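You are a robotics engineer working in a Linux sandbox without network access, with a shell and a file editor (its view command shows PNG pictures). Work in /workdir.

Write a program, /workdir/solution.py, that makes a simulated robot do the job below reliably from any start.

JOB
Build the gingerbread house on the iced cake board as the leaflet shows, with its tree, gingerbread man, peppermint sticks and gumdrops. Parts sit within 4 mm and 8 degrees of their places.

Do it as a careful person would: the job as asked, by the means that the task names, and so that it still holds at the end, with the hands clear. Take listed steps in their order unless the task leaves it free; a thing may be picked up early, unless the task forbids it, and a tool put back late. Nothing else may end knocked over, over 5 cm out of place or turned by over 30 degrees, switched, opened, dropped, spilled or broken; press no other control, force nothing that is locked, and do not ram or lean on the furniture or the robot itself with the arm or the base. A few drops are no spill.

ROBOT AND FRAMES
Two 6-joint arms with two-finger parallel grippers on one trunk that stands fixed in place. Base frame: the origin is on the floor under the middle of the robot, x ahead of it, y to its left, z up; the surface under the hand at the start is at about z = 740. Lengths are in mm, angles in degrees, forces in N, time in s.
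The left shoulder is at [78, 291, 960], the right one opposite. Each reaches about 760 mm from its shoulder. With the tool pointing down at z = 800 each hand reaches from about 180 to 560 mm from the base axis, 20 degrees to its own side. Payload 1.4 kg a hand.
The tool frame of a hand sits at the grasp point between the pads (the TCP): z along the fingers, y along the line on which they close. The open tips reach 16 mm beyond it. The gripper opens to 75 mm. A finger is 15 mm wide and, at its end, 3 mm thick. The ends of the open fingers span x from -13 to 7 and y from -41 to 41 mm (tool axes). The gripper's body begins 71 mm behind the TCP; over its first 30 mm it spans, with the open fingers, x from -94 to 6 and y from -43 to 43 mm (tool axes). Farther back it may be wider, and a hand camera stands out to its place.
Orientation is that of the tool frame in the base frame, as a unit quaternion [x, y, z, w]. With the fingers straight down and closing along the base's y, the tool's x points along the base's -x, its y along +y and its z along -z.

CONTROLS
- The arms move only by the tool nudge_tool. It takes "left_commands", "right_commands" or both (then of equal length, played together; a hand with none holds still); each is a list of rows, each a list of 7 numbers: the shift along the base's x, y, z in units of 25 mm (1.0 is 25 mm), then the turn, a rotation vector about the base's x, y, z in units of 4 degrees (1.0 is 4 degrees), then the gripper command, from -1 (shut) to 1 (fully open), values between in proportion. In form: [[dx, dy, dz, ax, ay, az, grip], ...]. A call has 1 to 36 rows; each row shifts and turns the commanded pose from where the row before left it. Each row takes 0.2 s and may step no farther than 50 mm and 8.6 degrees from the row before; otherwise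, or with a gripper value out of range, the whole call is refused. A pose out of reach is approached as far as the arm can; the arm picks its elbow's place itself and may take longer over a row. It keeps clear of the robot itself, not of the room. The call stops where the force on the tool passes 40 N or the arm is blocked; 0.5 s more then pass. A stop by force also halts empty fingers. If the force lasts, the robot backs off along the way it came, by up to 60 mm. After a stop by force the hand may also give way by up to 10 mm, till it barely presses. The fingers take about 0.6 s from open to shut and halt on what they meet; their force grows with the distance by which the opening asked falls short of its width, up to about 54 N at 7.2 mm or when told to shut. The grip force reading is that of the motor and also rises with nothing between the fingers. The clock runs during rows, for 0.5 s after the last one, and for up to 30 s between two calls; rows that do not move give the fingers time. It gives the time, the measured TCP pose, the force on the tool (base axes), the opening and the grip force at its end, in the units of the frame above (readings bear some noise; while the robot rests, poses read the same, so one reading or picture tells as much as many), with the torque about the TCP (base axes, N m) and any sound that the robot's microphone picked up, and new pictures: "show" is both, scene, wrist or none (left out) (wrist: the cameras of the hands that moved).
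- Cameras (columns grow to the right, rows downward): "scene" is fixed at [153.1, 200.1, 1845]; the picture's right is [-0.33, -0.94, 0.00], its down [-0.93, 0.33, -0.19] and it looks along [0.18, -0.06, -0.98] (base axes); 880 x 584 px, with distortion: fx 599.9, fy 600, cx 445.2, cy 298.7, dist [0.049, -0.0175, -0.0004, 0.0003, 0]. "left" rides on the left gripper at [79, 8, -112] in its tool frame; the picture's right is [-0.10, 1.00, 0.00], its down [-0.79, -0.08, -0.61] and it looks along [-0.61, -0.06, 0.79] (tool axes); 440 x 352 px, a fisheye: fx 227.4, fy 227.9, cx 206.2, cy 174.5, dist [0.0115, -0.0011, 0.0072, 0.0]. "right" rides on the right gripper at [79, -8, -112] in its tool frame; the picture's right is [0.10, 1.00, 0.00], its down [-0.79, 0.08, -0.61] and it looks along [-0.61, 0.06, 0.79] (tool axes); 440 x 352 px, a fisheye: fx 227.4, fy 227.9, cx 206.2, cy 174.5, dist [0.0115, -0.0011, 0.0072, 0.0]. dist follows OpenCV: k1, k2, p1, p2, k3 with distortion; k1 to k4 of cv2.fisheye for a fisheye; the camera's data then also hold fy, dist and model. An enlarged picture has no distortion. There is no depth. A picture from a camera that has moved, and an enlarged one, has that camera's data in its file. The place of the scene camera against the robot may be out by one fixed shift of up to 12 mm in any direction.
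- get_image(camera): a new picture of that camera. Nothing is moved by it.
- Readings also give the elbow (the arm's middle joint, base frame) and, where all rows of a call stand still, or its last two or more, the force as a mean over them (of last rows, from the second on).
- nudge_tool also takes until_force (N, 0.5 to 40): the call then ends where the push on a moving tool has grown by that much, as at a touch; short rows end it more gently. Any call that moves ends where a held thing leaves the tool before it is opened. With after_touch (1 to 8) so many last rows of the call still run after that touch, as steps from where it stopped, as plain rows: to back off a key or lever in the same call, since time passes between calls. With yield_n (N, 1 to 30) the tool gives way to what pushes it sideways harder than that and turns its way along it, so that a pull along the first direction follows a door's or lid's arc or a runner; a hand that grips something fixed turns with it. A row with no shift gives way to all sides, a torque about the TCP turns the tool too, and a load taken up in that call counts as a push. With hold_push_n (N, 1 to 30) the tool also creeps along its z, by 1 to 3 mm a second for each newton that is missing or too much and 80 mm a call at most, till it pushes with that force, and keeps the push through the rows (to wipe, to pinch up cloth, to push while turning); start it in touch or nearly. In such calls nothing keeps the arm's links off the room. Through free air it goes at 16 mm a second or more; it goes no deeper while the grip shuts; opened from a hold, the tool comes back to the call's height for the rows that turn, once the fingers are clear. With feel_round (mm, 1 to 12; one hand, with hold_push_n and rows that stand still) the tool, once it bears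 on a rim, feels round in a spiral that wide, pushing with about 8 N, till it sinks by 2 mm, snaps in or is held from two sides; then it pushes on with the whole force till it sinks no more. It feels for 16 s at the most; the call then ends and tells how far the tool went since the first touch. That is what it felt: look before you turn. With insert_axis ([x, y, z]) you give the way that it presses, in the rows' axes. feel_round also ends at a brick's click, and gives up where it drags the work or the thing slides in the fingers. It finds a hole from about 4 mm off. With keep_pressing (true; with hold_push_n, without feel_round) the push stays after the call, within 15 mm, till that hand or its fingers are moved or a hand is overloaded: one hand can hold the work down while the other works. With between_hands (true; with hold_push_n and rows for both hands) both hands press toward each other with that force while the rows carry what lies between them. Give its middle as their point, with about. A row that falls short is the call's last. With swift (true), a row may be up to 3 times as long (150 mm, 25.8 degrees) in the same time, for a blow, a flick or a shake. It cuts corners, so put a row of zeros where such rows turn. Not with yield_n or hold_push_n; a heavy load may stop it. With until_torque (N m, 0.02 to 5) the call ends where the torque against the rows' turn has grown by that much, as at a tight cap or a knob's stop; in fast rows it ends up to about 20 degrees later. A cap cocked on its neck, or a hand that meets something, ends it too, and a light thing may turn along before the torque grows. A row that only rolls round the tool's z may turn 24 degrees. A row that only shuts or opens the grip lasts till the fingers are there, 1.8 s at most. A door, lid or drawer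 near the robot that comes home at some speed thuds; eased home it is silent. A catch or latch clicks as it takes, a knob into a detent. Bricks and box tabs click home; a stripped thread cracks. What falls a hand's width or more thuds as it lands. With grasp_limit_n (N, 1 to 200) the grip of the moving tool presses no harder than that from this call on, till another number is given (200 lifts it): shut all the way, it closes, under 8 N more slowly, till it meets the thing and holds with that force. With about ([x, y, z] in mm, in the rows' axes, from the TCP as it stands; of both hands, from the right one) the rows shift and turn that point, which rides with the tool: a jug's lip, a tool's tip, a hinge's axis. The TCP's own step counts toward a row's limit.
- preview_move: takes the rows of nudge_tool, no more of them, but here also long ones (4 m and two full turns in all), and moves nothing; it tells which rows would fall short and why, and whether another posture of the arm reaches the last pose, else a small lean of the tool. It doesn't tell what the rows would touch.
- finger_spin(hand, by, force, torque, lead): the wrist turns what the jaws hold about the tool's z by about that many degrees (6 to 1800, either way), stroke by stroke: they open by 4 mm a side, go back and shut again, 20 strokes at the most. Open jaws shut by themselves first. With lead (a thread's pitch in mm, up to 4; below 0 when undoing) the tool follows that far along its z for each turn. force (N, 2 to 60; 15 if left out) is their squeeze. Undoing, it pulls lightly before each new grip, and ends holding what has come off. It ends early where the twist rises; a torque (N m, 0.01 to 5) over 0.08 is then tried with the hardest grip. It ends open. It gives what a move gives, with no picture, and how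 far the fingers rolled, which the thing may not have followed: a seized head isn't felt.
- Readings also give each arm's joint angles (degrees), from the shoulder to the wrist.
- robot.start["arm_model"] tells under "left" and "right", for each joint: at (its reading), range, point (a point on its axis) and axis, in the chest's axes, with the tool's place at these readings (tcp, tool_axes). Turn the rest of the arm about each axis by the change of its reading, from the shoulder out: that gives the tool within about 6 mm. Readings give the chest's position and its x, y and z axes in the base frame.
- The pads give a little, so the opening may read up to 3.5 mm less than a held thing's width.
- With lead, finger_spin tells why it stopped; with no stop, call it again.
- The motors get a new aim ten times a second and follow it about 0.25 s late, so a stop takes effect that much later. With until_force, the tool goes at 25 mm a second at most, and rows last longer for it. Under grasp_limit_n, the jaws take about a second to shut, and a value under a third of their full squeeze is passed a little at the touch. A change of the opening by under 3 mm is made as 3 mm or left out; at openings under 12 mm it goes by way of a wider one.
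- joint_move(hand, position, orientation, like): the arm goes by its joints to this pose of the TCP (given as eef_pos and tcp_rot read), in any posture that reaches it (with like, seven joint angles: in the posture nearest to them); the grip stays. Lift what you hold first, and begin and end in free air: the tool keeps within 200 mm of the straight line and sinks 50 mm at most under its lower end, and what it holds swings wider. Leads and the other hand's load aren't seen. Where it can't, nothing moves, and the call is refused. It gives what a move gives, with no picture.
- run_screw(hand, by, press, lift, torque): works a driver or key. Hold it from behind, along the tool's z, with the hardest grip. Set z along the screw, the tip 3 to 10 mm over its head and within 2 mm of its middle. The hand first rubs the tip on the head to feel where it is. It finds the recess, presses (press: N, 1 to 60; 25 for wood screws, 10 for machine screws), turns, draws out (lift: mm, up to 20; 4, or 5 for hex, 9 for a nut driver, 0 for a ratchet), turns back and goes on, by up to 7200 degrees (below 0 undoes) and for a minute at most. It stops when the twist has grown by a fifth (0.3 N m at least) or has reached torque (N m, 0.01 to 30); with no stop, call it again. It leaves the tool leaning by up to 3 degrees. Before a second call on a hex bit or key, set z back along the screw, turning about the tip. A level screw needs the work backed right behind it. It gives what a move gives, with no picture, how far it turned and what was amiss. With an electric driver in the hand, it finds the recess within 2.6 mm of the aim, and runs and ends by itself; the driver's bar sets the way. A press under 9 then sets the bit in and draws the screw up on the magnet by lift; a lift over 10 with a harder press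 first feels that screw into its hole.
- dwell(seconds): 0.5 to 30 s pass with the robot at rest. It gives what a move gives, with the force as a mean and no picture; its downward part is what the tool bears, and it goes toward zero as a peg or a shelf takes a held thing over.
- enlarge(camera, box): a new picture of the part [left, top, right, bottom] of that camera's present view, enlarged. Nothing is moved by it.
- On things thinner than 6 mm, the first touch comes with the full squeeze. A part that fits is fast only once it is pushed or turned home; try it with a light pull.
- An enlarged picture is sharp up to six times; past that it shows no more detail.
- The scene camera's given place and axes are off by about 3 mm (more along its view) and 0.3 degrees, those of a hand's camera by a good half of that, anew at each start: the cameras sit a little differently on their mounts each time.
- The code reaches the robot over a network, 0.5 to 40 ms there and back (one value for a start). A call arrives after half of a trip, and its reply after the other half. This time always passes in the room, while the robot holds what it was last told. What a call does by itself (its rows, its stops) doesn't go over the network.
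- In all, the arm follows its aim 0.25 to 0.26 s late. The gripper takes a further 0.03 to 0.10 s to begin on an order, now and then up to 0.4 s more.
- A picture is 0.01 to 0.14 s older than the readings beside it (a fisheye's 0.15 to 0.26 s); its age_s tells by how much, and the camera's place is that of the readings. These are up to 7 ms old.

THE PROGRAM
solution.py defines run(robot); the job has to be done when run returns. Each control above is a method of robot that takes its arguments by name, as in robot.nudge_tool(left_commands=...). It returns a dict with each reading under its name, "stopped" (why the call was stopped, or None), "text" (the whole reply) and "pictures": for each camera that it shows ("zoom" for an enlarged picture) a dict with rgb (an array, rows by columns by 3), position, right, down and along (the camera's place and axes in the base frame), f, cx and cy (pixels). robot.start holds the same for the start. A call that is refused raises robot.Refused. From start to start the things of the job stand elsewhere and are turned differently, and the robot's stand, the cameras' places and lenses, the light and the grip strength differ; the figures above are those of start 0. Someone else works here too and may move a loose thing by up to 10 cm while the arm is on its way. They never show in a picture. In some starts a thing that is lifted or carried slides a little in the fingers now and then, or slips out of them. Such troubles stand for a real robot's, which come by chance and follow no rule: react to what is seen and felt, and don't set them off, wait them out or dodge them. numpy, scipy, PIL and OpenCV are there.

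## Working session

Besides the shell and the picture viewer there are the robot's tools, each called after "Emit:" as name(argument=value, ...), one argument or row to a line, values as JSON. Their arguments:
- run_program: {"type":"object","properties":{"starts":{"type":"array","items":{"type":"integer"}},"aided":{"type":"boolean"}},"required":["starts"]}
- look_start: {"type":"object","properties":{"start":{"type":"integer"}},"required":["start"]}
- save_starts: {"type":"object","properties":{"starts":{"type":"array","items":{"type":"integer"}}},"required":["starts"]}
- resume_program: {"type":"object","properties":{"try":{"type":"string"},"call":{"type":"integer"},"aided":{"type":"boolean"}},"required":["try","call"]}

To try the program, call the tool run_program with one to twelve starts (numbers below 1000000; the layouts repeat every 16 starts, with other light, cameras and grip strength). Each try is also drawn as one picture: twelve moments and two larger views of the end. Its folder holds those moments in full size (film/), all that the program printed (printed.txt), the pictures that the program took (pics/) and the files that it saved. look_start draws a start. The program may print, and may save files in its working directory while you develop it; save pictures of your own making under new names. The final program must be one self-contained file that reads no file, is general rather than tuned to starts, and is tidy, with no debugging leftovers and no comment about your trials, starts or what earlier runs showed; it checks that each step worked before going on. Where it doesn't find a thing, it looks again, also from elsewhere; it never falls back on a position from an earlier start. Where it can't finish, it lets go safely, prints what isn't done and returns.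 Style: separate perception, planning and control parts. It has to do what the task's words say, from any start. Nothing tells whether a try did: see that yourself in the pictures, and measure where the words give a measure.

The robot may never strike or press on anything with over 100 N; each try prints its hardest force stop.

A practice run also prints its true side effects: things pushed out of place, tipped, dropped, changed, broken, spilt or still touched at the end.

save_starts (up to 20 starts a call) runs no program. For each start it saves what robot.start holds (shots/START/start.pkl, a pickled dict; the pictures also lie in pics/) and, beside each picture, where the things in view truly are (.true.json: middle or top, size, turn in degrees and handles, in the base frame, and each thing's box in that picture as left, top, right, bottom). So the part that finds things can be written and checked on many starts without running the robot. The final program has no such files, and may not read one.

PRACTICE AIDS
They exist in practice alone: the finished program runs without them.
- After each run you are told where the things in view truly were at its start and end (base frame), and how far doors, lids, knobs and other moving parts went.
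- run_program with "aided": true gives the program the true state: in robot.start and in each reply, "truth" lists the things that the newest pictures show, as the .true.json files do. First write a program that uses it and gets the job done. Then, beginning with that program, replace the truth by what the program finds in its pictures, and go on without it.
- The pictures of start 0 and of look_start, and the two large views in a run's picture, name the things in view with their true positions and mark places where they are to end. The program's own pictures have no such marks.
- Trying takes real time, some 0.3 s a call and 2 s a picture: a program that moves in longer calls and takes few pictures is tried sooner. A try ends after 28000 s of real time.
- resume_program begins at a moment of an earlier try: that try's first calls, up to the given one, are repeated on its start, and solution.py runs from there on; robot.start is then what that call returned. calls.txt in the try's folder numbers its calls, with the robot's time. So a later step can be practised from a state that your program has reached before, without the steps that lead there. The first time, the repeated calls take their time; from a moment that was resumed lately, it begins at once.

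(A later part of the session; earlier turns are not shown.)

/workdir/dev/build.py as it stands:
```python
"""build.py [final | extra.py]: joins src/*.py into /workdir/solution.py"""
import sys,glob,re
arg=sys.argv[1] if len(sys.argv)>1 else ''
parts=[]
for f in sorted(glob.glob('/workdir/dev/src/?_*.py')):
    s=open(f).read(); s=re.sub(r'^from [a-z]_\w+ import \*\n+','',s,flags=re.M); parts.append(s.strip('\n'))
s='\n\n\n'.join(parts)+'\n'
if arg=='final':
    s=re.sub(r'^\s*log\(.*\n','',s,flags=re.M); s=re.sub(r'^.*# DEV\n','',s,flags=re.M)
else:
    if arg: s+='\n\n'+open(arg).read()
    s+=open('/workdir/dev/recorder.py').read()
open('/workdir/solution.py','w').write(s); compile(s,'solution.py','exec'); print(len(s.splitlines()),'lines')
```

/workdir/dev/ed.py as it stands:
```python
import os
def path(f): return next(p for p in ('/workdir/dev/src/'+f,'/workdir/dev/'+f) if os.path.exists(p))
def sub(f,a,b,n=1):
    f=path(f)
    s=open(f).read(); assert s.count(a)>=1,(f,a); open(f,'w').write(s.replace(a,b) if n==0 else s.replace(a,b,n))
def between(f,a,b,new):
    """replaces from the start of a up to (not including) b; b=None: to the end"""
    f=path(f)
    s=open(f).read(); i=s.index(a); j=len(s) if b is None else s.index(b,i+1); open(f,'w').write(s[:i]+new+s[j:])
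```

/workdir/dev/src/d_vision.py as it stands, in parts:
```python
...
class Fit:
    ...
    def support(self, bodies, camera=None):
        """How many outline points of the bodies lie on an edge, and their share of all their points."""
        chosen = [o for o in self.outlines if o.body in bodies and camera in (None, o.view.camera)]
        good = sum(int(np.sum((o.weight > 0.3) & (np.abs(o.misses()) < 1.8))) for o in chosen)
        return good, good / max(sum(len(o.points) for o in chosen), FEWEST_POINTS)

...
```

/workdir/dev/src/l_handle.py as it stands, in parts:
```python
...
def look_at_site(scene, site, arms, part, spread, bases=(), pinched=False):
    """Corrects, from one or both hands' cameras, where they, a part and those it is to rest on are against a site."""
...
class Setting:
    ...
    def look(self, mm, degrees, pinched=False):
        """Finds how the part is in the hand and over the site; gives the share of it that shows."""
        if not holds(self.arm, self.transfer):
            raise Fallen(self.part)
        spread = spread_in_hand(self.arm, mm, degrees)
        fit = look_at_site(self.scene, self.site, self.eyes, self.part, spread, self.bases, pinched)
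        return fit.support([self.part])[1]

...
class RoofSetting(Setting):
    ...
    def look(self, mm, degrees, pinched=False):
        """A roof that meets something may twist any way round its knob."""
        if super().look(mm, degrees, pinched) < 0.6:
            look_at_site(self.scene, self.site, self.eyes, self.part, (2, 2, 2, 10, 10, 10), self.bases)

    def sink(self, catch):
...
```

Emit:
run_program(
  starts=[112,113,114,115,116,117,118,119,120,121],
  aided=false,
)

```text
start 112: the program crashed; ended at 866 s after 599 calls; force stops 0; side effects: ginger roof1 is still touched; picture: runs/057_start112/film.png
truly, at the start (base frame, mm): iced cake board middle [421.0, 13.0, 752.0], turned 173.0 degrees; gingerbread wall middle [360.0, 250.0, 779.0], turned -95.0 degrees; doorway gable middle [463.0, 241.0, 801.0], turned -95.0 degrees; tree half middle [487.0, 419.0, 789.0], turned -97.0 degrees; gingerbread roof middle [351.0, -426.0, 752.0], turned -160.0 degrees; gingerbread wall middle [411.0, 246.0, 779.0], turned -95.0 degrees; window gable middle [515.0, 237.0, 801.0], turned -95.0 degrees; tree half middle [539.0, 412.0, 789.0], turned -97.0 degrees; gingerbread roof middle [395.0, -206.0, 752.0], turned 1.0 degrees; gingerbread door cookie middle [384.0, 432.0, 773.0], turned -97.0 degrees; gingerbread man middle [436.0, 426.0, 778.0], turned -97.0 degrees; gingerbread chimney middle [479.0, -453.0, 763.0], turned -34.0 degrees; peppermint stick middle [478.0, -202.0, 775.0], turned -91.0 degrees; peppermint stick middle [478.0, -242.0, 775.0], turned -91.0 degrees; red gumdrop middle [288.0, -185.0, 750.0], turned -28.0 degrees; green gumdrop middle [467.0, -304.0, 750.0], turned -119.0 degrees
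truly, at the end (base frame, mm): iced cake board middle [391.0, 12.0, 752.0], turned 173.0 degrees; gingerbread wall middle [373.0, -9.0, 781.0], turned -97.0 degrees; doorway gable middle [421.0, 33.0, 803.0], turned -7.0 degrees; tree half middle [492.0, 417.0, 789.0], turned -98.0 degrees; gingerbread roof middle [415.0, -279.0, 763.0], turned -108.0 degrees; gingerbread wall middle [458.0, -19.0, 781.0], turned -97.0 degrees; window gable middle [409.0, -62.0, 803.0], turned -6.0 degrees; tree half middle [543.0, 410.0, 789.0], turned -98.0 degrees; gingerbread roof middle [349.0, -6.0, 873.0], turned -8.0 degrees; gingerbread door cookie middle [453.0, 52.0, 775.0], turned -97.0 degrees; gingerbread man middle [441.0, 425.0, 778.0], turned -98.0 degrees; gingerbread chimney middle [479.0, -453.0, 763.0], turned -34.0 degrees; peppermint stick middle [478.0, -202.0, 775.0], turned -91.0 degrees; peppermint stick middle [478.0, -242.0, 775.0], turned -91.0 degrees; red gumdrop middle [288.0, -185.0, 750.0], turned -28.0 degrees; green gumdrop middle [467.0, -304.0, 749.0], turned -119.0 degrees
The left hand has set the wall.
The left hand has set the wall.
Setback with the door: lost sight of the narrow rack
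Setback with the door: lost sight of the narrow rack
Setback with the door: the door is off its place
Giving up a step: the door is out of reach
The left hand has set the window gable.
The left hand has set the doorway gable.
Setback with the roof: stopped in row 7 (right hand): the held thing left the tool; the commanded pose is now the measured one
Setback with the roof: stopped in row 13 (right hand): the held thing left the tool; the commanded pose is now the measured one
Traceback (most recent call last):
  File "solution.py", line 2740, in run
    build_all(scene, groups)
    ~~~~~~~~~^^^^^^^^^^^^^^^
  File "solution.py", line 2729, in build_all
    steps.remove(build(scene, steps))
                 ~~~~~^^^^^^^^^^^^^^
  File "solution.py", line 2717, in build
    if attempt(scene, transfer, lambda: (pick(scene, transfer, least), set_down(scene, transfer))) and transfer.step in steps:
       ~~~~~~~^^^^^^^^^^^^^^^^^^^^^^^^^^^^^^^^^^^^^^^^^^^^^^^^^^^^^^^^^^^^^^^^^^^^^^^^^^^^^^^^^^^^
  File "solution.py", line 2678, in attempt
    action()
    ~~~~~~^^
  File "solution.py", line 2717, in <lambda>
    if attempt(scene, transfer, lambda: (pick(scene, transfer, least), set_down(scene, transfer))) and transfer.step in steps:
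                                                                       ~~~~~~~~^^^^^^^^^^^^^^^^^
  File "solution.py", line 2608, in set_down
    (RoofSetting if on_gables else Setting)(scene, transfer).carry_out()
    ~~~~~~~~~~~~~~~~~~~~~~~~~~~~~~~~~~~~~~~~~~~~~~~~~~~~~~~~~~~~~~~~~~^^
  File "solution.py", line 2527, in carry_out
    self.approach()
    ~~~~~~~~~~~~~^^
  File "solution.py", line 2362, in approach
    if self.look(4, 4, self.part.name == "roof") > SHOWS_IN_HAND or self.part.name in ROUND:
       ^^^^^^^^^^^^^^^^^^^^^^^^^^^^^^^^^^^^^^^^^^^^^^^^^^^^^^^^^
TypeError: '>' not supported between instances of 'NoneType' and 'float'

start 113: the program crashed; ended at 640 s after 481 calls; force stops 0; side effects: ginger roof1 is still touched; picture: runs/057_start113/film.png
truly, at the start (base frame, mm): iced cake board middle [377.0, 40.0, 752.0], turned -180.0 degrees; gingerbread wall middle [242.0, 285.0, 779.0], turned -100.0 degrees; doorway gable middle [345.0, 267.0, 801.0], turned -100.0 degrees; tree half middle [346.0, 465.0, 789.0], turned -98.0 degrees; gingerbread roof middle [294.0, -177.0, 752.0], turned -2.0 degrees; gingerbread wall middle [294.0, 276.0, 779.0], turned -100.0 degrees; window gable middle [396.0, 258.0, 801.0], turned -100.0 degrees; tree half middle [398.0, 458.0, 789.0], turned -98.0 degrees; gingerbread roof middle [415.0, -214.0, 752.0], turned -8.0 degrees; gingerbread door cookie middle [243.0, 479.0, 773.0], turned -98.0 degrees; gingerbread man middle [295.0, 472.0, 778.0], turned -98.0 degrees; gingerbread chimney middle [509.0, -389.0, 763.0], turned -37.0 degrees; peppermint stick middle [516.0, -195.0, 775.0], turned -92.0 degrees; peppermint stick middle [515.0, -235.0, 775.0], turned -92.0 degrees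; red gumdrop middle [506.0, -110.0, 750.0], turned 9.0 degrees; green gumdrop middle [360.0, -387.0, 750.0], turned -98.0 degrees
truly, at the end (base frame, mm): iced cake board middle [377.0, 40.0, 752.0], turned -180.0 degrees; gingerbread wall middle [363.0, 18.0, 781.0], turned 90.0 degrees; doorway gable middle [405.0, 68.0, 803.0], turned -179.0 degrees; tree half middle [346.0, 465.0, 789.0], turned -98.0 degrees; gingerbread roof middle [294.0, -177.0, 752.0], turned -2.0 degrees; gingerbread wall middle [449.0, 20.0, 781.0], turned 90.0 degrees; window gable middle [406.0, -28.0, 803.0], turned -179.0 degrees; tree half middle [398.0, 458.0, 789.0], turned -98.0 degrees; gingerbread roof middle [339.0, 24.0, 871.0], turned -1.0 degrees; gingerbread door cookie middle [425.0, 90.0, 775.0], turned -90.0 degrees; gingerbread man middle [295.0, 472.0, 778.0], turned -98.0 degrees; gingerbread chimney middle [509.0, -389.0, 763.0], turned -37.0 degrees; peppermint stick middle [516.0, -195.0, 775.0], turned -92.0 degrees; peppermint stick middle [515.0, -235.0, 775.0], turned -92.0 degrees; red gumdrop middle [506.0, -110.0, 750.0], turned 9.0 degrees; green gumdrop middle [360.0, -387.0, 750.0], turned -98.0 degrees
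The left hand has set the wall.
The left hand has set the wall.
The left hand has set the door.
The left hand has set the window gable.
The left hand has set the doorway gable.
Traceback (most recent call last):
  File "solution.py", line 2740, in run
    build_all(scene, groups)
    ~~~~~~~~~^^^^^^^^^^^^^^^
  File "solution.py", line 2729, in build_all
    steps.remove(build(scene, steps))
                 ~~~~~^^^^^^^^^^^^^^
  File "solution.py", line 2717, in build
    if attempt(scene, transfer, lambda: (pick(scene, transfer, least), set_down(scene, transfer))) and transfer.step in steps:
       ~~~~~~~^^^^^^^^^^^^^^^^^^^^^^^^^^^^^^^^^^^^^^^^^^^^^^^^^^^^^^^^^^^^^^^^^^^^^^^^^^^^^^^^^^^^
  File "solution.py", line 2678, in attempt
    action()
    ~~~~~~^^
  File "solution.py", line 2717, in <lambda>
    if attempt(scene, transfer, lambda: (pick(scene, transfer, least), set_down(scene, transfer))) and transfer.step in steps:
                                                                       ~~~~~~~~^^^^^^^^^^^^^^^^^
  File "solution.py", line 2608, in set_down
    (RoofSetting if on_gables else Setting)(scene, transfer).carry_out()
    ~~~~~~~~~~~~~~~~~~~~~~~~~~~~~~~~~~~~~~~~~~~~~~~~~~~~~~~~~~~~~~~~~~^^
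  File "solution.py", line 2527, in carry_out
    self.approach()
    ~~~~~~~~~~~~~^^
  File "solution.py", line 2362, in approach
    if self.look(4, 4, self.part.name == "roof") > SHOWS_IN_HAND or self.part.name in ROUND:
       ^^^^^^^^^^^^^^^^^^^^^^^^^^^^^^^^^^^^^^^^^^^^^^^^^^^^^^^^^
TypeError: '>' not supported between instances of 'NoneType' and 'float'

start 114: the program crashed; ended at 605 s after 446 calls; force stops 0; side effects: ginger roof0 is still touched; picture: runs/057_start114/film.png
truly, at the start (base frame, mm): iced cake board middle [460.0, 23.0, 752.0], turned 4.0 degrees; gingerbread wall middle [389.0, 242.0, 779.0], turned -92.0 degrees; doorway gable middle [492.0, 238.0, 801.0], turned -92.0 degrees; tree half middle [513.0, 378.0, 789.0], turned -97.0 degrees; gingerbread roof middle [377.0, -241.0, 752.0], turned -19.0 degrees; gingerbread wall middle [441.0, 240.0, 779.0], turned -92.0 degrees; window gable middle [544.0, 236.0, 801.0], turned -92.0 degrees; tree half middle [564.0, 372.0, 789.0], turned -97.0 degrees; gingerbread roof middle [496.0, -276.0, 752.0], turned -1.0 degrees; gingerbread door cookie middle [409.0, 390.0, 773.0], turned -97.0 degrees; gingerbread man middle [461.0, 384.0, 778.0], turned -97.0 degrees; gingerbread chimney middle [432.0, -455.0, 763.0], turned -170.0 degrees; peppermint stick middle [603.0, -210.0, 775.0], turned -122.0 degrees; peppermint stick middle [582.0, -245.0, 775.0], turned -122.0 degrees; red gumdrop middle [583.0, -318.0, 750.0], turned -6.0 degrees; green gumdrop middle [449.0, -126.0, 750.0], turned 146.0 degrees
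truly, at the end (base frame, mm): iced cake board middle [460.0, 23.0, 752.0], turned 4.0 degrees; gingerbread wall middle [388.0, 39.0, 781.0], turned -85.0 degrees; doorway gable middle [435.0, -5.0, 803.0], turned 5.0 degrees; tree half middle [513.0, 378.0, 789.0], turned -97.0 degrees; gingerbread roof middle [496.0, 60.0, 871.0], turned 4.0 degrees; gingerbread wall middle [474.0, 47.0, 781.0], turned -85.0 degrees; window gable middle [426.0, 91.0, 803.0], turned 5.0 degrees; tree half middle [564.0, 372.0, 789.0], turned -97.0 degrees; gingerbread roof middle [496.0, -276.0, 752.0], turned -1.0 degrees; gingerbread door cookie middle [415.0, -29.0, 775.0], turned -86.0 degrees; gingerbread man middle [461.0, 384.0, 778.0], turned -97.0 degrees; gingerbread chimney middle [432.0, -455.0, 763.0], turned -170.0 degrees; peppermint stick middle [603.0, -210.0, 775.0], turned -122.0 degrees; peppermint stick middle [582.0, -245.0, 775.0], turned -122.0 degrees; red gumdrop middle [583.0, -318.0, 750.0], turned -6.0 degrees; green gumdrop middle [449.0, -126.0, 750.0], turned 146.0 degrees
The left hand has set the wall.
The left hand has set the wall.
The left hand has set the door.
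The left hand has set the window gable.
The left hand has set the doorway gable.
Traceback (most recent call last):
  File "solution.py", line 2740, in run
    build_all(scene, groups)
    ~~~~~~~~~^^^^^^^^^^^^^^^
  File "solution.py", line 2729, in build_all
    steps.remove(build(scene, steps))
                 ~~~~~^^^^^^^^^^^^^^
  File "solution.py", line 2717, in build
    if attempt(scene, transfer, lambda: (pick(scene, transfer, least), set_down(scene, transfer))) and transfer.step in steps:
       ~~~~~~~^^^^^^^^^^^^^^^^^^^^^^^^^^^^^^^^^^^^^^^^^^^^^^^^^^^^^^^^^^^^^^^^^^^^^^^^^^^^^^^^^^^^
  File "solution.py", line 2678, in attempt
    action()
    ~~~~~~^^
  File "solution.py", line 2717, in <lambda>
    if attempt(scene, transfer, lambda: (pick(scene, transfer, least), set_down(scene, transfer))) and transfer.step in steps:
                                                                       ~~~~~~~~^^^^^^^^^^^^^^^^^
  File "solution.py", line 2608, in set_down
    (RoofSetting if on_gables else Setting)(scene, transfer).carry_out()
    ~~~~~~~~~~~~~~~~~~~~~~~~~~~~~~~~~~~~~~~~~~~~~~~~~~~~~~~~~~~~~~~~~~^^
  File "solution.py", line 2527, in carry_out
    self.approach()
    ~~~~~~~~~~~~~^^
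  File "solution.py", line 2362, in approach
    if self.look(4, 4, self.part.name == "roof") > SHOWS_IN_HAND or self.part.name in ROUND:
       ^^^^^^^^^^^^^^^^^^^^^^^^^^^^^^^^^^^^^^^^^^^^^^^^^^^^^^^^^
TypeError: '>' not supported between instances of 'NoneType' and 'float'

start 115: the program crashed; ended at 642 s after 469 calls; force stops 0; side effects: ginger roof0 is still touched; picture: runs/057_start115/film.png
truly, at the start (base frame, mm): iced cake board middle [440.0, 10.0, 752.0], turned 19.0 degrees; gingerbread wall middle [350.0, 251.0, 779.0], turned -92.0 degrees; doorway gable middle [454.0, 247.0, 801.0], turned -92.0 degrees; tree half middle [511.0, 416.0, 789.0], turned -88.0 degrees; gingerbread roof middle [310.0, -223.0, 752.0], turned -5.0 degrees; gingerbread wall middle [402.0, 249.0, 779.0], turned -92.0 degrees; window gable middle [506.0, 245.0, 801.0], turned -92.0 degrees; tree half middle [563.0, 417.0, 789.0], turned -88.0 degrees; gingerbread roof middle [450.0, -230.0, 752.0], turned 12.0 degrees; gingerbread door cookie middle [407.0, 413.0, 773.0], turned -88.0 degrees; gingerbread man middle [459.0, 414.0, 778.0], turned -88.0 degrees; gingerbread chimney middle [367.0, -375.0, 763.0], turned 1.0 degrees; peppermint stick middle [573.0, -220.0, 775.0], turned -78.0 degrees; peppermint stick middle [582.0, -259.0, 775.0], turned -78.0 degrees; red gumdrop middle [455.0, -343.0, 750.0], turned 17.0 degrees; green gumdrop middle [474.0, -429.0, 750.0], turned -95.0 degrees
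truly, at the end (base frame, mm): iced cake board middle [440.0, 10.0, 752.0], turned 19.0 degrees; gingerbread wall middle [366.0, 8.0, 781.0], turned -71.0 degrees; doorway gable middle [423.0, -24.0, 803.0], turned 19.0 degrees; tree half middle [511.0, 416.0, 789.0], turned -88.0 degrees; gingerbread roof middle [471.0, 43.0, 875.0], turned 19.0 degrees; gingerbread wall middle [448.0, 36.0, 781.0], turned -71.0 degrees; window gable middle [392.0, 68.0, 803.0], turned 19.0 degrees; tree half middle [563.0, 417.0, 789.0], turned -88.0 degrees; gingerbread roof middle [450.0, -230.0, 752.0], turned 12.0 degrees; gingerbread door cookie middle [409.0, -53.0, 775.0], turned -71.0 degrees; gingerbread man middle [459.0, 414.0, 778.0], turned -88.0 degrees; gingerbread chimney middle [367.0, -375.0, 763.0], turned 1.0 degrees; peppermint stick middle [582.0, -259.0, 775.0], turned -78.0 degrees; red gumdrop middle [455.0, -343.0, 750.0], turned 17.0 degrees; green gumdrop middle [474.0, -429.0, 750.0], turned -95.0 degrees; yellow gumdrop middle [442.0, -388.0, 750.0], turned -92.0 degrees
The left hand has set the wall.
The left hand has set the wall.
The left hand has set the door.
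The left hand has set the window gable.
The left hand has set the doorway gable.
Setback with the roof: lost sight of the roof
Traceback (most recent call last):
  File "solution.py", line 2740, in run
    build_all(scene, groups)
    ~~~~~~~~~^^^^^^^^^^^^^^^
  File "solution.py", line 2729, in build_all
    steps.remove(build(scene, steps))
                 ~~~~~^^^^^^^^^^^^^^
  File "solution.py", line 2717, in build
    if attempt(scene, transfer, lambda: (pick(scene, transfer, least), set_down(scene, transfer))) and transfer.step in steps:
       ~~~~~~~^^^^^^^^^^^^^^^^^^^^^^^^^^^^^^^^^^^^^^^^^^^^^^^^^^^^^^^^^^^^^^^^^^^^^^^^^^^^^^^^^^^^
  File "solution.py", line 2678, in attempt
    action()
    ~~~~~~^^
  File "solution.py", line 2717, in <lambda>
    if attempt(scene, transfer, lambda: (pick(scene, transfer, least), set_down(scene, transfer))) and transfer.step in steps:
                                                                       ~~~~~~~~^^^^^^^^^^^^^^^^^
  File "solution.py", line 2608, in set_down
    (RoofSetting if on_gables else Setting)(scene, transfer).carry_out()
    ~~~~~~~~~~~~~~~~~~~~~~~~~~~~~~~~~~~~~~~~~~~~~~~~~~~~~~~~~~~~~~~~~~^^
  File "solution.py", line 2527, in carry_out
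    self.approach()
    ~~~~~~~~~~~~~^^
  File "solution.py", line 2362, in approach
    if self.look(4, 4, self.part.name == "roof") > SHOWS_IN_HAND or self.part.name in ROUND:
       ^^^^^^^^^^^^^^^^^^^^^^^^^^^^^^^^^^^^^^^^^^^^^^^^^^^^^^^^^
TypeError: '>' not supported between instances of 'NoneType' and 'float'

start 116: the program crashed; ended at 622 s after 451 calls; force stops 0; side effects: ginger roof1 is still touched; picture: runs/057_start116/film.png
truly, at the start (base frame, mm): iced cake board middle [311.0, 23.0, 752.0], turned -1.0 degrees; gingerbread wall middle [186.0, 248.0, 779.0], turned -89.0 degrees; doorway gable middle [290.0, 249.0, 801.0], turned -89.0 degrees; tree half middle [400.0, 388.0, 789.0], turned -93.0 degrees; gingerbread roof middle [213.0, -225.0, 752.0], turned -7.0 degrees; gingerbread wall middle [238.0, 248.0, 779.0], turned -89.0 degrees; window gable middle [342.0, 250.0, 801.0], turned -89.0 degrees; tree half middle [452.0, 386.0, 789.0], turned -93.0 degrees; gingerbread roof middle [302.0, -438.0, 752.0], turned -22.0 degrees; gingerbread door cookie middle [296.0, 394.0, 773.0], turned -93.0 degrees; gingerbread man middle [348.0, 391.0, 778.0], turned -93.0 degrees; gingerbread chimney middle [410.0, -316.0, 763.0], turned -163.0 degrees; peppermint stick middle [414.0, -139.0, 775.0], turned -124.0 degrees; peppermint stick middle [392.0, -173.0, 775.0], turned -124.0 degrees; red gumdrop middle [404.0, -257.0, 750.0], turned 30.0 degrees; green gumdrop middle [333.0, -306.0, 750.0], turned 132.0 degrees
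truly, at the end (base frame, mm): iced cake board middle [311.0, 23.0, 752.0], turned -1.0 degrees; gingerbread wall middle [327.0, 44.0, 781.0], turned 88.0 degrees; doorway gable middle [283.0, -4.0, 803.0], turned -1.0 degrees; tree half middle [400.0, 388.0, 789.0], turned -93.0 degrees; gingerbread roof middle [213.0, -225.0, 752.0], turned -7.0 degrees; gingerbread wall middle [240.0, 45.0, 781.0], turned -91.0 degrees; window gable middle [285.0, 93.0, 803.0], turned -1.0 degrees; tree half middle [452.0, 386.0, 789.0], turned -93.0 degrees; gingerbread roof middle [355.0, 41.0, 869.0], turned 0.0 degrees; gingerbread door cookie middle [261.0, -26.0, 775.0], turned -91.0 degrees; gingerbread man middle [348.0, 391.0, 778.0], turned -93.0 degrees; gingerbread chimney middle [410.0, -316.0, 763.0], turned -163.0 degrees; peppermint stick middle [414.0, -139.0, 775.0], turned -124.0 degrees; peppermint stick middle [392.0, -173.0, 775.0], turned -124.0 degrees; red gumdrop middle [404.0, -257.0, 750.0], turned 30.0 degrees; green gumdrop middle [333.0, -306.0, 750.0], turned 132.0 degrees
The left hand has set the wall.
The left hand has set the wall.
The left hand has set the door.
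The left hand has set the window gable.
The left hand has set the doorway gable.
Traceback (most recent call last):
  File "solution.py", line 2740, in run
    build_all(scene, groups)
    ~~~~~~~~~^^^^^^^^^^^^^^^
  File "solution.py", line 2729, in build_all
    steps.remove(build(scene, steps))
                 ~~~~~^^^^^^^^^^^^^^
  File "solution.py", line 2717, in build
    if attempt(scene, transfer, lambda: (pick(scene, transfer, least), set_down(scene, transfer))) and transfer.step in steps:
       ~~~~~~~^^^^^^^^^^^^^^^^^^^^^^^^^^^^^^^^^^^^^^^^^^^^^^^^^^^^^^^^^^^^^^^^^^^^^^^^^^^^^^^^^^^^
  File "solution.py", line 2678, in attempt
    action()
    ~~~~~~^^
  File "solution.py", line 2717, in <lambda>
    if attempt(scene, transfer, lambda: (pick(scene, transfer, least), set_down(scene, transfer))) and transfer.step in steps:
                                                                       ~~~~~~~~^^^^^^^^^^^^^^^^^
  File "solution.py", line 2608, in set_down
    (RoofSetting if on_gables else Setting)(scene, transfer).carry_out()
    ~~~~~~~~~~~~~~~~~~~~~~~~~~~~~~~~~~~~~~~~~~~~~~~~~~~~~~~~~~~~~~~~~~^^
  File "solution.py", line 2527, in carry_out
    self.approach()
    ~~~~~~~~~~~~~^^
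  File "solution.py", line 2362, in approach
    if self.look(4, 4, self.part.name == "roof") > SHOWS_IN_HAND or self.part.name in ROUND:
       ^^^^^^^^^^^^^^^^^^^^^^^^^^^^^^^^^^^^^^^^^^^^^^^^^^^^^^^^^
TypeError: '>' not supported between instances of 'NoneType' and 'float'

start 117: the program crashed; ended at 682 s after 470 calls; force stops 0; side effects: ginger roof1 is still touched; picture: runs/057_start117/film.png
truly, at the start (base frame, mm): iced cake board middle [357.0, 11.0, 752.0], turned -95.0 degrees; gingerbread wall middle [207.0, 240.0, 779.0], turned -90.0 degrees; doorway gable middle [311.0, 240.0, 801.0], turned -90.0 degrees; tree half middle [347.0, 400.0, 789.0], turned -117.0 degrees; gingerbread roof middle [244.0, -274.0, 752.0], turned -1.0 degrees; gingerbread wall middle [259.0, 240.0, 779.0], turned -90.0 degrees; window gable middle [363.0, 240.0, 801.0], turned -90.0 degrees; tree half middle [393.0, 376.0, 789.0], turned -117.0 degrees; gingerbread roof middle [363.0, -267.0, 752.0], turned -4.0 degrees; gingerbread door cookie middle [255.0, 448.0, 773.0], turned -117.0 degrees; gingerbread man middle [301.0, 424.0, 778.0], turned -117.0 degrees; gingerbread chimney middle [466.0, -346.0, 763.0], turned 35.0 degrees; peppermint stick middle [473.0, -213.0, 775.0], turned -77.0 degrees; peppermint stick middle [482.0, -252.0, 775.0], turned -77.0 degrees; red gumdrop middle [478.0, -455.0, 750.0], turned 166.0 degrees; green gumdrop middle [329.0, -444.0, 750.0], turned 172.0 degrees
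truly, at the end (base frame, mm): iced cake board middle [357.0, 11.0, 752.0], turned -95.0 degrees; gingerbread wall middle [378.0, -6.0, 781.0], turned -5.0 degrees; doorway gable middle [333.0, 41.0, 803.0], turned -95.0 degrees; tree half middle [347.0, 400.0, 789.0], turned -117.0 degrees; gingerbread roof middle [244.0, -274.0, 752.0], turned -1.0 degrees; gingerbread wall middle [385.0, 79.0, 781.0], turned -5.0 degrees; window gable middle [430.0, 32.0, 803.0], turned -95.0 degrees; tree half middle [394.0, 376.0, 789.0], turned -117.0 degrees; gingerbread roof middle [378.0, -41.0, 890.0], turned -95.0 degrees; gingerbread door cookie middle [312.0, 63.0, 775.0], turned 175.0 degrees; gingerbread man middle [301.0, 424.0, 778.0], turned -117.0 degrees; gingerbread chimney middle [466.0, -346.0, 763.0], turned 35.0 degrees; peppermint stick middle [473.0, -213.0, 775.0], turned -77.0 degrees; peppermint stick middle [482.0, -252.0, 775.0], turned -77.0 degrees; red gumdrop middle [478.0, -455.0, 750.0], turned 166.0 degrees; green gumdrop middle [329.0, -444.0, 750.0], turned 172.0 degrees
The left hand has set the wall.
The left hand has set the wall.
The left hand has set the door.
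The left hand has set the window gable.
The left hand has set the doorway gable.
Traceback (most recent call last):
  File "solution.py", line 2740, in run
    build_all(scene, groups)
    ~~~~~~~~~^^^^^^^^^^^^^^^
  File "solution.py", line 2729, in build_all
    steps.remove(build(scene, steps))
                 ~~~~~^^^^^^^^^^^^^^
  File "solution.py", line 2717, in build
    if attempt(scene, transfer, lambda: (pick(scene, transfer, least), set_down(scene, transfer))) and transfer.step in steps:
       ~~~~~~~^^^^^^^^^^^^^^^^^^^^^^^^^^^^^^^^^^^^^^^^^^^^^^^^^^^^^^^^^^^^^^^^^^^^^^^^^^^^^^^^^^^^
  File "solution.py", line 2678, in attempt
    action()
    ~~~~~~^^
  File "solution.py", line 2717, in <lambda>
    if attempt(scene, transfer, lambda: (pick(scene, transfer, least), set_down(scene, transfer))) and transfer.step in steps:
                                                                       ~~~~~~~~^^^^^^^^^^^^^^^^^
  File "solution.py", line 2608, in set_down
    (RoofSetting if on_gables else Setting)(scene, transfer).carry_out()
    ~~~~~~~~~~~~~~~~~~~~~~~~~~~~~~~~~~~~~~~~~~~~~~~~~~~~~~~~~~~~~~~~~~^^
  File "solution.py", line 2527, in carry_out
    self.approach()
    ~~~~~~~~~~~~~^^
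  File "solution.py", line 2362, in approach
    if self.look(4, 4, self.part.name == "roof") > SHOWS_IN_HAND or self.part.name in ROUND:
       ^^^^^^^^^^^^^^^^^^^^^^^^^^^^^^^^^^^^^^^^^^^^^^^^^^^^^^^^^
TypeError: '>' not supported between instances of 'NoneType' and 'float'

start 118: the program crashed; ended at 787 s after 598 calls; force stops 0; side effects: ginger roof1 is still touched; picture: runs/057_start118/film.png
truly, at the start (base frame, mm): iced cake board middle [571.0, 59.0, 752.0], turned -87.0 degrees; gingerbread wall middle [401.0, 287.0, 779.0], turned -90.0 degrees; doorway gable middle [505.0, 288.0, 801.0], turned -90.0 degrees; tree half middle [546.0, 461.0, 789.0], turned -73.0 degrees; gingerbread roof middle [395.0, -83.0, 752.0], turned 177.0 degrees; gingerbread wall middle [453.0, 287.0, 779.0], turned -90.0 degrees; window gable middle [557.0, 288.0, 801.0], turned -90.0 degrees; tree half middle [595.0, 477.0, 789.0], turned -73.0 degrees; gingerbread roof middle [477.0, -259.0, 752.0], turned -47.0 degrees; gingerbread door cookie middle [446.0, 431.0, 773.0], turned -73.0 degrees; gingerbread man middle [496.0, 446.0, 778.0], turned -73.0 degrees; gingerbread chimney middle [555.0, -414.0, 763.0], turned -123.0 degrees; peppermint stick middle [675.0, -221.0, 775.0], turned -118.0 degrees; peppermint stick middle [656.0, -256.0, 775.0], turned -118.0 degrees; red gumdrop middle [616.0, -139.0, 750.0], turned -78.0 degrees; green gumdrop middle [356.0, -283.0, 750.0], turned 82.0 degrees
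truly, at the end (base frame, mm): iced cake board middle [533.0, 59.0, 752.0], turned -84.0 degrees; gingerbread wall middle [547.0, 132.0, 781.0], turned 6.0 degrees; doorway gable middle [504.0, 84.0, 803.0], turned -82.0 degrees; tree half middle [546.0, 461.0, 789.0], turned -73.0 degrees; gingerbread roof middle [393.0, -84.0, 752.0], turned 179.0 degrees; gingerbread wall middle [557.0, 46.0, 781.0], turned 6.0 degrees; window gable middle [599.0, 93.0, 803.0], turned -84.0 degrees; tree half middle [595.0, 477.0, 789.0], turned -73.0 degrees; gingerbread roof middle [559.0, 21.0, 873.0], turned -84.0 degrees; gingerbread door cookie middle [480.0, 102.0, 775.0], turned -174.0 degrees; gingerbread man middle [496.0, 446.0, 778.0], turned -73.0 degrees; gingerbread chimney middle [555.0, -414.0, 763.0], turned -123.0 degrees; peppermint stick middle [675.0, -221.0, 775.0], turned -118.0 degrees; peppermint stick middle [656.0, -256.0, 775.0], turned -118.0 degrees; red gumdrop middle [616.0, -139.0, 750.0], turned -78.0 degrees; green gumdrop middle [356.0, -283.0, 750.0], turned 82.0 degrees
The left hand has set the wall.
The left hand has set the wall.
The left hand has set the door.
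The left hand has set the window gable.
The left hand has set the doorway gable.
Traceback (most recent call last):
  File "solution.py", line 2740, in run
    build_all(scene, groups)
    ~~~~~~~~~^^^^^^^^^^^^^^^
  File "solution.py", line 2729, in build_all
    steps.remove(build(scene, steps))
                 ~~~~~^^^^^^^^^^^^^^
  File "solution.py", line 2717, in build
    if attempt(scene, transfer, lambda: (pick(scene, transfer, least), set_down(scene, transfer))) and transfer.step in steps:
       ~~~~~~~^^^^^^^^^^^^^^^^^^^^^^^^^^^^^^^^^^^^^^^^^^^^^^^^^^^^^^^^^^^^^^^^^^^^^^^^^^^^^^^^^^^^
  File "solution.py", line 2678, in attempt
    action()
    ~~~~~~^^
  File "solution.py", line 2717, in <lambda>
    if attempt(scene, transfer, lambda: (pick(scene, transfer, least), set_down(scene, transfer))) and transfer.step in steps:
                                                                       ~~~~~~~~^^^^^^^^^^^^^^^^^
  File "solution.py", line 2608, in set_down
    (RoofSetting if on_gables else Setting)(scene, transfer).carry_out()
    ~~~~~~~~~~~~~~~~~~~~~~~~~~~~~~~~~~~~~~~~~~~~~~~~~~~~~~~~~~~~~~~~~~^^
  File "solution.py", line 2527, in carry_out
    self.approach()
    ~~~~~~~~~~~~~^^
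  File "solution.py", line 2362, in approach
    if self.look(4, 4, self.part.name == "roof") > SHOWS_IN_HAND or self.part.name in ROUND:
       ^^^^^^^^^^^^^^^^^^^^^^^^^^^^^^^^^^^^^^^^^^^^^^^^^^^^^^^^^
TypeError: '>' not supported between instances of 'NoneType' and 'float'

start 119: the program crashed; ended at 645 s after 521 calls; force stops 0; side effects: ginger roof0 is still touched; picture: runs/057_start119/film.png
truly, at the start (base frame, mm): iced cake board middle [498.0, -6.0, 752.0], turned -86.0 degrees; gingerbread wall middle [378.0, 252.0, 779.0], turned -91.0 degrees; doorway gable middle [482.0, 251.0, 801.0], turned -91.0 degrees; tree half middle [542.0, 425.0, 789.0], turned -90.0 degrees; gingerbread roof middle [397.0, -452.0, 752.0], turned -179.0 degrees; gingerbread wall middle [430.0, 251.0, 779.0], turned -91.0 degrees; window gable middle [534.0, 250.0, 801.0], turned -91.0 degrees; tree half middle [594.0, 425.0, 789.0], turned -90.0 degrees; gingerbread roof middle [451.0, -231.0, 752.0], turned 1.0 degrees; gingerbread door cookie middle [438.0, 424.0, 773.0], turned -90.0 degrees; gingerbread man middle [490.0, 424.0, 778.0], turned -90.0 degrees; gingerbread chimney middle [591.0, -425.0, 763.0], turned -7.0 degrees; peppermint stick middle [544.0, -187.0, 775.0], turned -102.0 degrees; peppermint stick middle [535.0, -226.0, 775.0], turned -102.0 degrees; red gumdrop middle [630.0, -324.0, 750.0], turned -72.0 degrees; green gumdrop middle [606.0, -222.0, 750.0], turned 71.0 degrees
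truly, at the end (base frame, mm): iced cake board middle [499.0, -6.0, 752.0], turned -86.0 degrees; gingerbread wall middle [515.0, 67.0, 781.0], turned 3.0 degrees; doorway gable middle [472.0, 21.0, 803.0], turned -85.0 degrees; tree half middle [542.0, 425.0, 789.0], turned -90.0 degrees; gingerbread roof middle [527.0, -44.0, 873.0], turned -86.0 degrees; gingerbread wall middle [522.0, -20.0, 781.0], turned 4.0 degrees; window gable middle [567.0, 25.0, 803.0], turned -85.0 degrees; tree half middle [594.0, 425.0, 789.0], turned -90.0 degrees; gingerbread roof middle [451.0, -231.0, 752.0], turned 1.0 degrees; gingerbread door cookie middle [448.0, 39.0, 775.0], turned -176.0 degrees; gingerbread man middle [490.0, 425.0, 778.0], turned -90.0 degrees; gingerbread chimney middle [591.0, -425.0, 763.0], turned -7.0 degrees; peppermint stick middle [544.0, -187.0, 775.0], turned -102.0 degrees; peppermint stick middle [535.0, -226.0, 775.0], turned -102.0 degrees; red gumdrop middle [630.0, -324.0, 750.0], turned -72.0 degrees; green gumdrop middle [606.0, -222.0, 750.0], turned 71.0 degrees
The left hand has set the wall.
The left hand has set the wall.
The left hand has set the door.
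The left hand has set the window gable.
The left hand has set the doorway gable.
Traceback (most recent call last):
  File "solution.py", line 2740, in run
    build_all(scene, groups)
    ~~~~~~~~~^^^^^^^^^^^^^^^
  File "solution.py", line 2729, in build_all
    steps.remove(build(scene, steps))
                 ~~~~~^^^^^^^^^^^^^^
  File "solution.py", line 2717, in build
    if attempt(scene, transfer, lambda: (pick(scene, transfer, least), set_down(scene, transfer))) and transfer.step in steps:
       ~~~~~~~^^^^^^^^^^^^^^^^^^^^^^^^^^^^^^^^^^^^^^^^^^^^^^^^^^^^^^^^^^^^^^^^^^^^^^^^^^^^^^^^^^^^
  File "solution.py", line 2678, in attempt
    action()
    ~~~~~~^^
  File "solution.py", line 2717, in <lambda>
    if attempt(scene, transfer, lambda: (pick(scene, transfer, least), set_down(scene, transfer))) and transfer.step in steps:
                                                                       ~~~~~~~~^^^^^^^^^^^^^^^^^
  File "solution.py", line 2608, in set_down
    (RoofSetting if on_gables else Setting)(scene, transfer).carry_out()
    ~~~~~~~~~~~~~~~~~~~~~~~~~~~~~~~~~~~~~~~~~~~~~~~~~~~~~~~~~~~~~~~~~~^^
  File "solution.py", line 2527, in carry_out
    self.approach()
    ~~~~~~~~~~~~~^^
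  File "solution.py", line 2362, in approach
    if self.look(4, 4, self.part.name == "roof") > SHOWS_IN_HAND or self.part.name in ROUND:
       ^^^^^^^^^^^^^^^^^^^^^^^^^^^^^^^^^^^^^^^^^^^^^^^^^^^^^^^^^
TypeError: '>' not supported between instances of 'NoneType' and 'float'

start 120: the program crashed; ended at 612 s after 461 calls; force stops 0; side effects: ginger roof0 is still touched; picture: runs/057_start120/film.png
truly, at the start (base frame, mm): iced cake board middle [475.0, 57.0, 752.0], turned -83.0 degrees; gingerbread wall middle [289.0, 300.0, 779.0], turned -88.0 degrees; doorway gable middle [393.0, 304.0, 801.0], turned -88.0 degrees; tree half middle [453.0, 462.0, 789.0], turned -81.0 degrees; gingerbread roof middle [334.0, -385.0, 752.0], turned -74.0 degrees; gingerbread wall middle [341.0, 302.0, 779.0], turned -88.0 degrees; window gable middle [445.0, 306.0, 801.0], turned -88.0 degrees; tree half middle [504.0, 470.0, 789.0], turned -81.0 degrees; gingerbread roof middle [361.0, -184.0, 752.0], turned -25.0 degrees; gingerbread door cookie middle [350.0, 445.0, 773.0], turned -81.0 degrees; gingerbread man middle [402.0, 453.0, 778.0], turned -81.0 degrees; gingerbread chimney middle [494.0, -429.0, 763.0], turned 134.0 degrees; peppermint stick middle [487.0, -195.0, 775.0], turned -98.0 degrees; peppermint stick middle [482.0, -235.0, 775.0], turned -98.0 degrees; red gumdrop middle [470.0, -301.0, 750.0], turned 57.0 degrees; green gumdrop middle [553.0, -253.0, 750.0], turned -32.0 degrees
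truly, at the end (base frame, mm): iced cake board middle [475.0, 57.0, 752.0], turned -83.0 degrees; gingerbread wall middle [488.0, 129.0, 781.0], turned 7.0 degrees; doorway gable middle [448.0, 81.0, 803.0], turned -83.0 degrees; tree half middle [453.0, 462.0, 789.0], turned -81.0 degrees; gingerbread roof middle [503.0, 19.0, 870.0], turned -83.0 degrees; gingerbread wall middle [499.0, 44.0, 781.0], turned 7.0 degrees; window gable middle [543.0, 92.0, 803.0], turned -83.0 degrees; tree half middle [504.0, 470.0, 789.0], turned -81.0 degrees; gingerbread roof middle [361.0, -184.0, 752.0], turned -25.0 degrees; gingerbread door cookie middle [420.0, 100.0, 775.0], turned -173.0 degrees; gingerbread man middle [402.0, 453.0, 778.0], turned -81.0 degrees; gingerbread chimney middle [494.0, -429.0, 763.0], turned 134.0 degrees; peppermint stick middle [487.0, -195.0, 775.0], turned -98.0 degrees; peppermint stick middle [482.0, -235.0, 775.0], turned -98.0 degrees; red gumdrop middle [470.0, -301.0, 750.0], turned 57.0 degrees; yellow gumdrop middle [296.0, -54.0, 750.0], turned 116.0 degrees
The left hand has set the wall.
The left hand has set the wall.
The left hand has set the door.
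The left hand has set the window gable.
The left hand has set the doorway gable.
Traceback (most recent call last):
  File "solution.py", line 2740, in run
    build_all(scene, groups)
    ~~~~~~~~~^^^^^^^^^^^^^^^
  File "solution.py", line 2729, in build_all
    steps.remove(build(scene, steps))
                 ~~~~~^^^^^^^^^^^^^^
  File "solution.py", line 2717, in build
    if attempt(scene, transfer, lambda: (pick(scene, transfer, least), set_down(scene, transfer))) and transfer.step in steps:
       ~~~~~~~^^^^^^^^^^^^^^^^^^^^^^^^^^^^^^^^^^^^^^^^^^^^^^^^^^^^^^^^^^^^^^^^^^^^^^^^^^^^^^^^^^^^
  File "solution.py", line 2678, in attempt
    action()
    ~~~~~~^^
  File "solution.py", line 2717, in <lambda>
    if attempt(scene, transfer, lambda: (pick(scene, transfer, least), set_down(scene, transfer))) and transfer.step in steps:
                                                                       ~~~~~~~~^^^^^^^^^^^^^^^^^
  File "solution.py", line 2608, in set_down
    (RoofSetting if on_gables else Setting)(scene, transfer).carry_out()
    ~~~~~~~~~~~~~~~~~~~~~~~~~~~~~~~~~~~~~~~~~~~~~~~~~~~~~~~~~~~~~~~~~~^^
  File "solution.py", line 2527, in carry_out
    self.approach()
    ~~~~~~~~~~~~~^^
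  File "solution.py", line 2362, in approach
    if self.look(4, 4, self.part.name == "roof") > SHOWS_IN_HAND or self.part.name in ROUND:
       ^^^^^^^^^^^^^^^^^^^^^^^^^^^^^^^^^^^^^^^^^^^^^^^^^^^^^^^^^
TypeError: '>' not supported between instances of 'NoneType' and 'float'

start 121: the program crashed; ended at 611 s after 448 calls; force stops 0; side effects: ginger roof1 is still touched; picture: runs/057_start121/film.png
truly, at the start (base frame, mm): iced cake board middle [415.0, -12.0, 752.0], turned -3.0 degrees; gingerbread wall middle [314.0, 256.0, 779.0], turned -90.0 degrees; doorway gable middle [418.0, 255.0, 801.0], turned -90.0 degrees; tree half middle [411.0, 423.0, 789.0], turned -96.0 degrees; gingerbread roof middle [310.0, -224.0, 752.0], turned -8.0 degrees; gingerbread wall middle [366.0, 255.0, 779.0], turned -90.0 degrees; window gable middle [470.0, 255.0, 801.0], turned -90.0 degrees; tree half middle [463.0, 418.0, 789.0], turned -96.0 degrees; gingerbread roof middle [424.0, -212.0, 752.0], turned 3.0 degrees; gingerbread door cookie middle [308.0, 433.0, 773.0], turned -96.0 degrees; gingerbread man middle [360.0, 428.0, 778.0], turned -96.0 degrees; gingerbread chimney middle [517.0, -424.0, 763.0], turned -160.0 degrees; peppermint stick middle [580.0, -261.0, 775.0], turned -85.0 degrees; peppermint stick middle [583.0, -301.0, 775.0], turned -85.0 degrees; red gumdrop middle [464.0, -402.0, 750.0], turned -82.0 degrees; green gumdrop middle [503.0, -224.0, 750.0], turned 8.0 degrees
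truly, at the end (base frame, mm): iced cake board middle [415.0, -12.0, 752.0], turned -3.0 degrees; gingerbread wall middle [346.0, 13.0, 781.0], turned -93.0 degrees; doorway gable middle [386.0, -37.0, 803.0], turned -2.0 degrees; tree half middle [411.0, 423.0, 789.0], turned -96.0 degrees; gingerbread roof middle [310.0, -224.0, 752.0], turned -8.0 degrees; gingerbread wall middle [431.0, 9.0, 781.0], turned -93.0 degrees; window gable middle [390.0, 59.0, 803.0], turned -2.0 degrees; tree half middle [463.0, 418.0, 789.0], turned -96.0 degrees; gingerbread roof middle [457.0, 11.0, 874.0], turned -3.0 degrees; gingerbread door cookie middle [364.0, -58.0, 775.0], turned -92.0 degrees; gingerbread man middle [360.0, 428.0, 778.0], turned -96.0 degrees; gingerbread chimney middle [517.0, -424.0, 763.0], turned -160.0 degrees; peppermint stick middle [580.0, -261.0, 775.0], turned -85.0 degrees; peppermint stick middle [583.0, -301.0, 775.0], turned -85.0 degrees; red gumdrop middle [464.0, -402.0, 750.0], turned -82.0 degrees; green gumdrop middle [503.0, -224.0, 750.0], turned 8.0 degrees
The left hand has set the wall.
The left hand has set the wall.
The left hand has set the door.
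The left hand has set the window gable.
The left hand has set the doorway gable.
Traceback (most recent call last):
  File "solution.py", line 2740, in run
    build_all(scene, groups)
    ~~~~~~~~~^^^^^^^^^^^^^^^
  File "solution.py", line 2729, in build_all
    steps.remove(build(scene, steps))
                 ~~~~~^^^^^^^^^^^^^^
  File "solution.py", line 2717, in build
    if attempt(scene, transfer, lambda: (pick(scene, transfer, least), set_down(scene, transfer))) and transfer.step in steps:
       ~~~~~~~^^^^^^^^^^^^^^^^^^^^^^^^^^^^^^^^^^^^^^^^^^^^^^^^^^^^^^^^^^^^^^^^^^^^^^^^^^^^^^^^^^^^
  File "solution.py", line 2678, in attempt
    action()
    ~~~~~~^^
  File "solution.py", line 2717, in <lambda>
    if attempt(scene, transfer, lambda: (pick(scene, transfer, least), set_down(scene, transfer))) and transfer.step in steps:
                                                                       ~~~~~~~~^^^^^^^^^^^^^^^^^
  File "solution.py", line 2608, in set_down
    (RoofSetting if on_gables else Setting)(scene, transfer).carry_out()
    ~~~~~~~~~~~~~~~~~~~~~~~~~~~~~~~~~~~~~~~~~~~~~~~~~~~~~~~~~~~~~~~~~~^^
  File "solution.py", line 2527, in carry_out
    self.approach()
    ~~~~~~~~~~~~~^^
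  File "solution.py", line 2362, in approach
    if self.look(4, 4, self.part.name == "roof") > SHOWS_IN_HAND or self.part.name in ROUND:
       ^^^^^^^^^^^^^^^^^^^^^^^^^^^^^^^^^^^^^^^^^^^^^^^^^^^^^^^^^
TypeError: '>' not supported between instances of 'NoneType' and 'float'
```

```bash
cd /workdir/dev; cat > /tmp/edit23.py <<'E'
import sys; sys.path.insert(0,'/workdir/dev')
from ed import *
sub('src/l_handle.py','''        if super().look(mm, degrees, pinched) < 0.6:
            look_at_site(self.scene, self.site, self.eyes, self.part, (2, 2, 2, 10, 10, 10), self.bases)
''','''        share = super().look(mm, degrees, pinched)
        if share < 0.6:
            fit = look_at_site(self.scene, self.site, self.eyes, self.part, (2, 2, 2, 10, 10, 10), self.bases)
            share = fit.support([self.part])[1]
        return share
''')
E
./py /tmp/edit23.py; ./py build.py final; ./py lint.py x; ls ../runs/057_start112 ../runs/057_start112/film; ls ../runs/057_start112/pics | grep png | tr '\n' ' ' | cut -c1-1500; grep -v "nudge_tool$\|enlarge$\|get_image$" ../runs/057_start112/calls.txt | head -20; cat sheet.py | head -30
```

```text
2750 lines
undefined []
unused ['run']
long lines []
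../runs/057_start112:
calls.txt
film
film.png
pics
printed.txt
solution.py

../runs/057_start112/film:
00_0s.png
01_28s.png
02_55s.png
03_97s.png
04_129s.png
05_198s.png
06_255s.png
07_316s.png
08_393s.png
09_552s.png
10_681s.png
11_866s.png
000_left.png 000_right.png 000_scene.png 004_zoom.png 005_zoom.png 008_zoom.png 009_zoom.png 011_zoom.png 012_zoom.png 015_zoom.png 016_zoom.png 017_left.png 019_zoom.png 020_zoom.png 021_left.png 024_zoom.png 025_zoom.png 026_left.png 030_zoom.png 031_zoom.png 034_zoom.png 035_zoom.png 037_zoom.png 038_zoom.png 041_zoom.png 042_zoom.png 043_right.png 045_zoom.png 046_zoom.png 047_right.png 050_zoom.png 051_zoom.png 052_right.png 057_zoom.png 060_zoom.png 062_zoom.png 065_zoom.png 067_zoom.png 070_zoom.png 072_zoom.png 075_zoom.png 079_zoom.png 082_zoom.png 085_zoom.png 087_zoom.png 090_zoom.png 092_zoom.png 095_zoom.png 097_zoom.png 101_zoom.png 104_zoom.png 106_zoom.png 111_zoom.png 124_zoom.png 126_zoom.png 128_zoom.png 131_zoom.png 136_zoom.png 143_zoom.png 147_zoom.png 148_zoom.png 150_zoom.png 151_zoom.png 155_zoom.png 156_zoom.png 161_zoom.png 162_zoom.png 166_zoom.png 167_zoom.png 170_zoom.png 171_zoom.png 183_zoom.png 184_zoom.png 187_zoom.png 190_zoom.png 192_zoom.png 199_zoom.png 207_zoom.png 210_zoom.png 211_zoom.png 214_zoom.png 215_zoom.png 219_zoom.png 220_zoom.png 224_zoom.png 225_zoom.png 228_zoom.png 229_zoom.png 232_zoom.png 233_zoom.png 244_zoom.png 245_zoom.png 248_zoom.png 250_zoom.png 256_zoom.png 269_zoom.png 275_zoom.png 277_zoom.png 279_zoom.png 284_zoom.png 296_zoom.png 301_zoom.png 303_zoom.png 305_zoom.png 311_zoom.png 324_zoom.png 332_zoom.png 336_zoom.png 337_zoom.png 339_zoom.png 340_zoom.png 344_zoom.png 345_zoom.png 349_zoom.png 350_zoom.png 
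"""sheet.py RUN first last [step] : contact sheet of the fit overlays"""
from tools import *
import sys,os
run=glob.glob('/workdir/runs/'+sys.argv[1])[0]; want=sys.argv[2:]
fs=sorted(glob.glob(run+'/fits/*.jpg'))
def ok(n):
    for w in want:
        a,_,b=w.partition('-')
        if int(a)<=n<=int(b or a): return True
ims=[]
for f in fs:
    n=int(os.path.basename(f)[:4])
    if ok(n):
        im=cv2.imread(f)
        for k in range(im.shape[1]//440):
            t=im[:,440*k:440*k+440].copy(); cv2.putText(t,str(n),(4,18),0,0.6,(0,255,255),2); ims.append(t)
n=len(ims); cols=min(n,4 if n>6 else 3); grid(ims,cols,(440,440) if n<=6 else (380,380))
```

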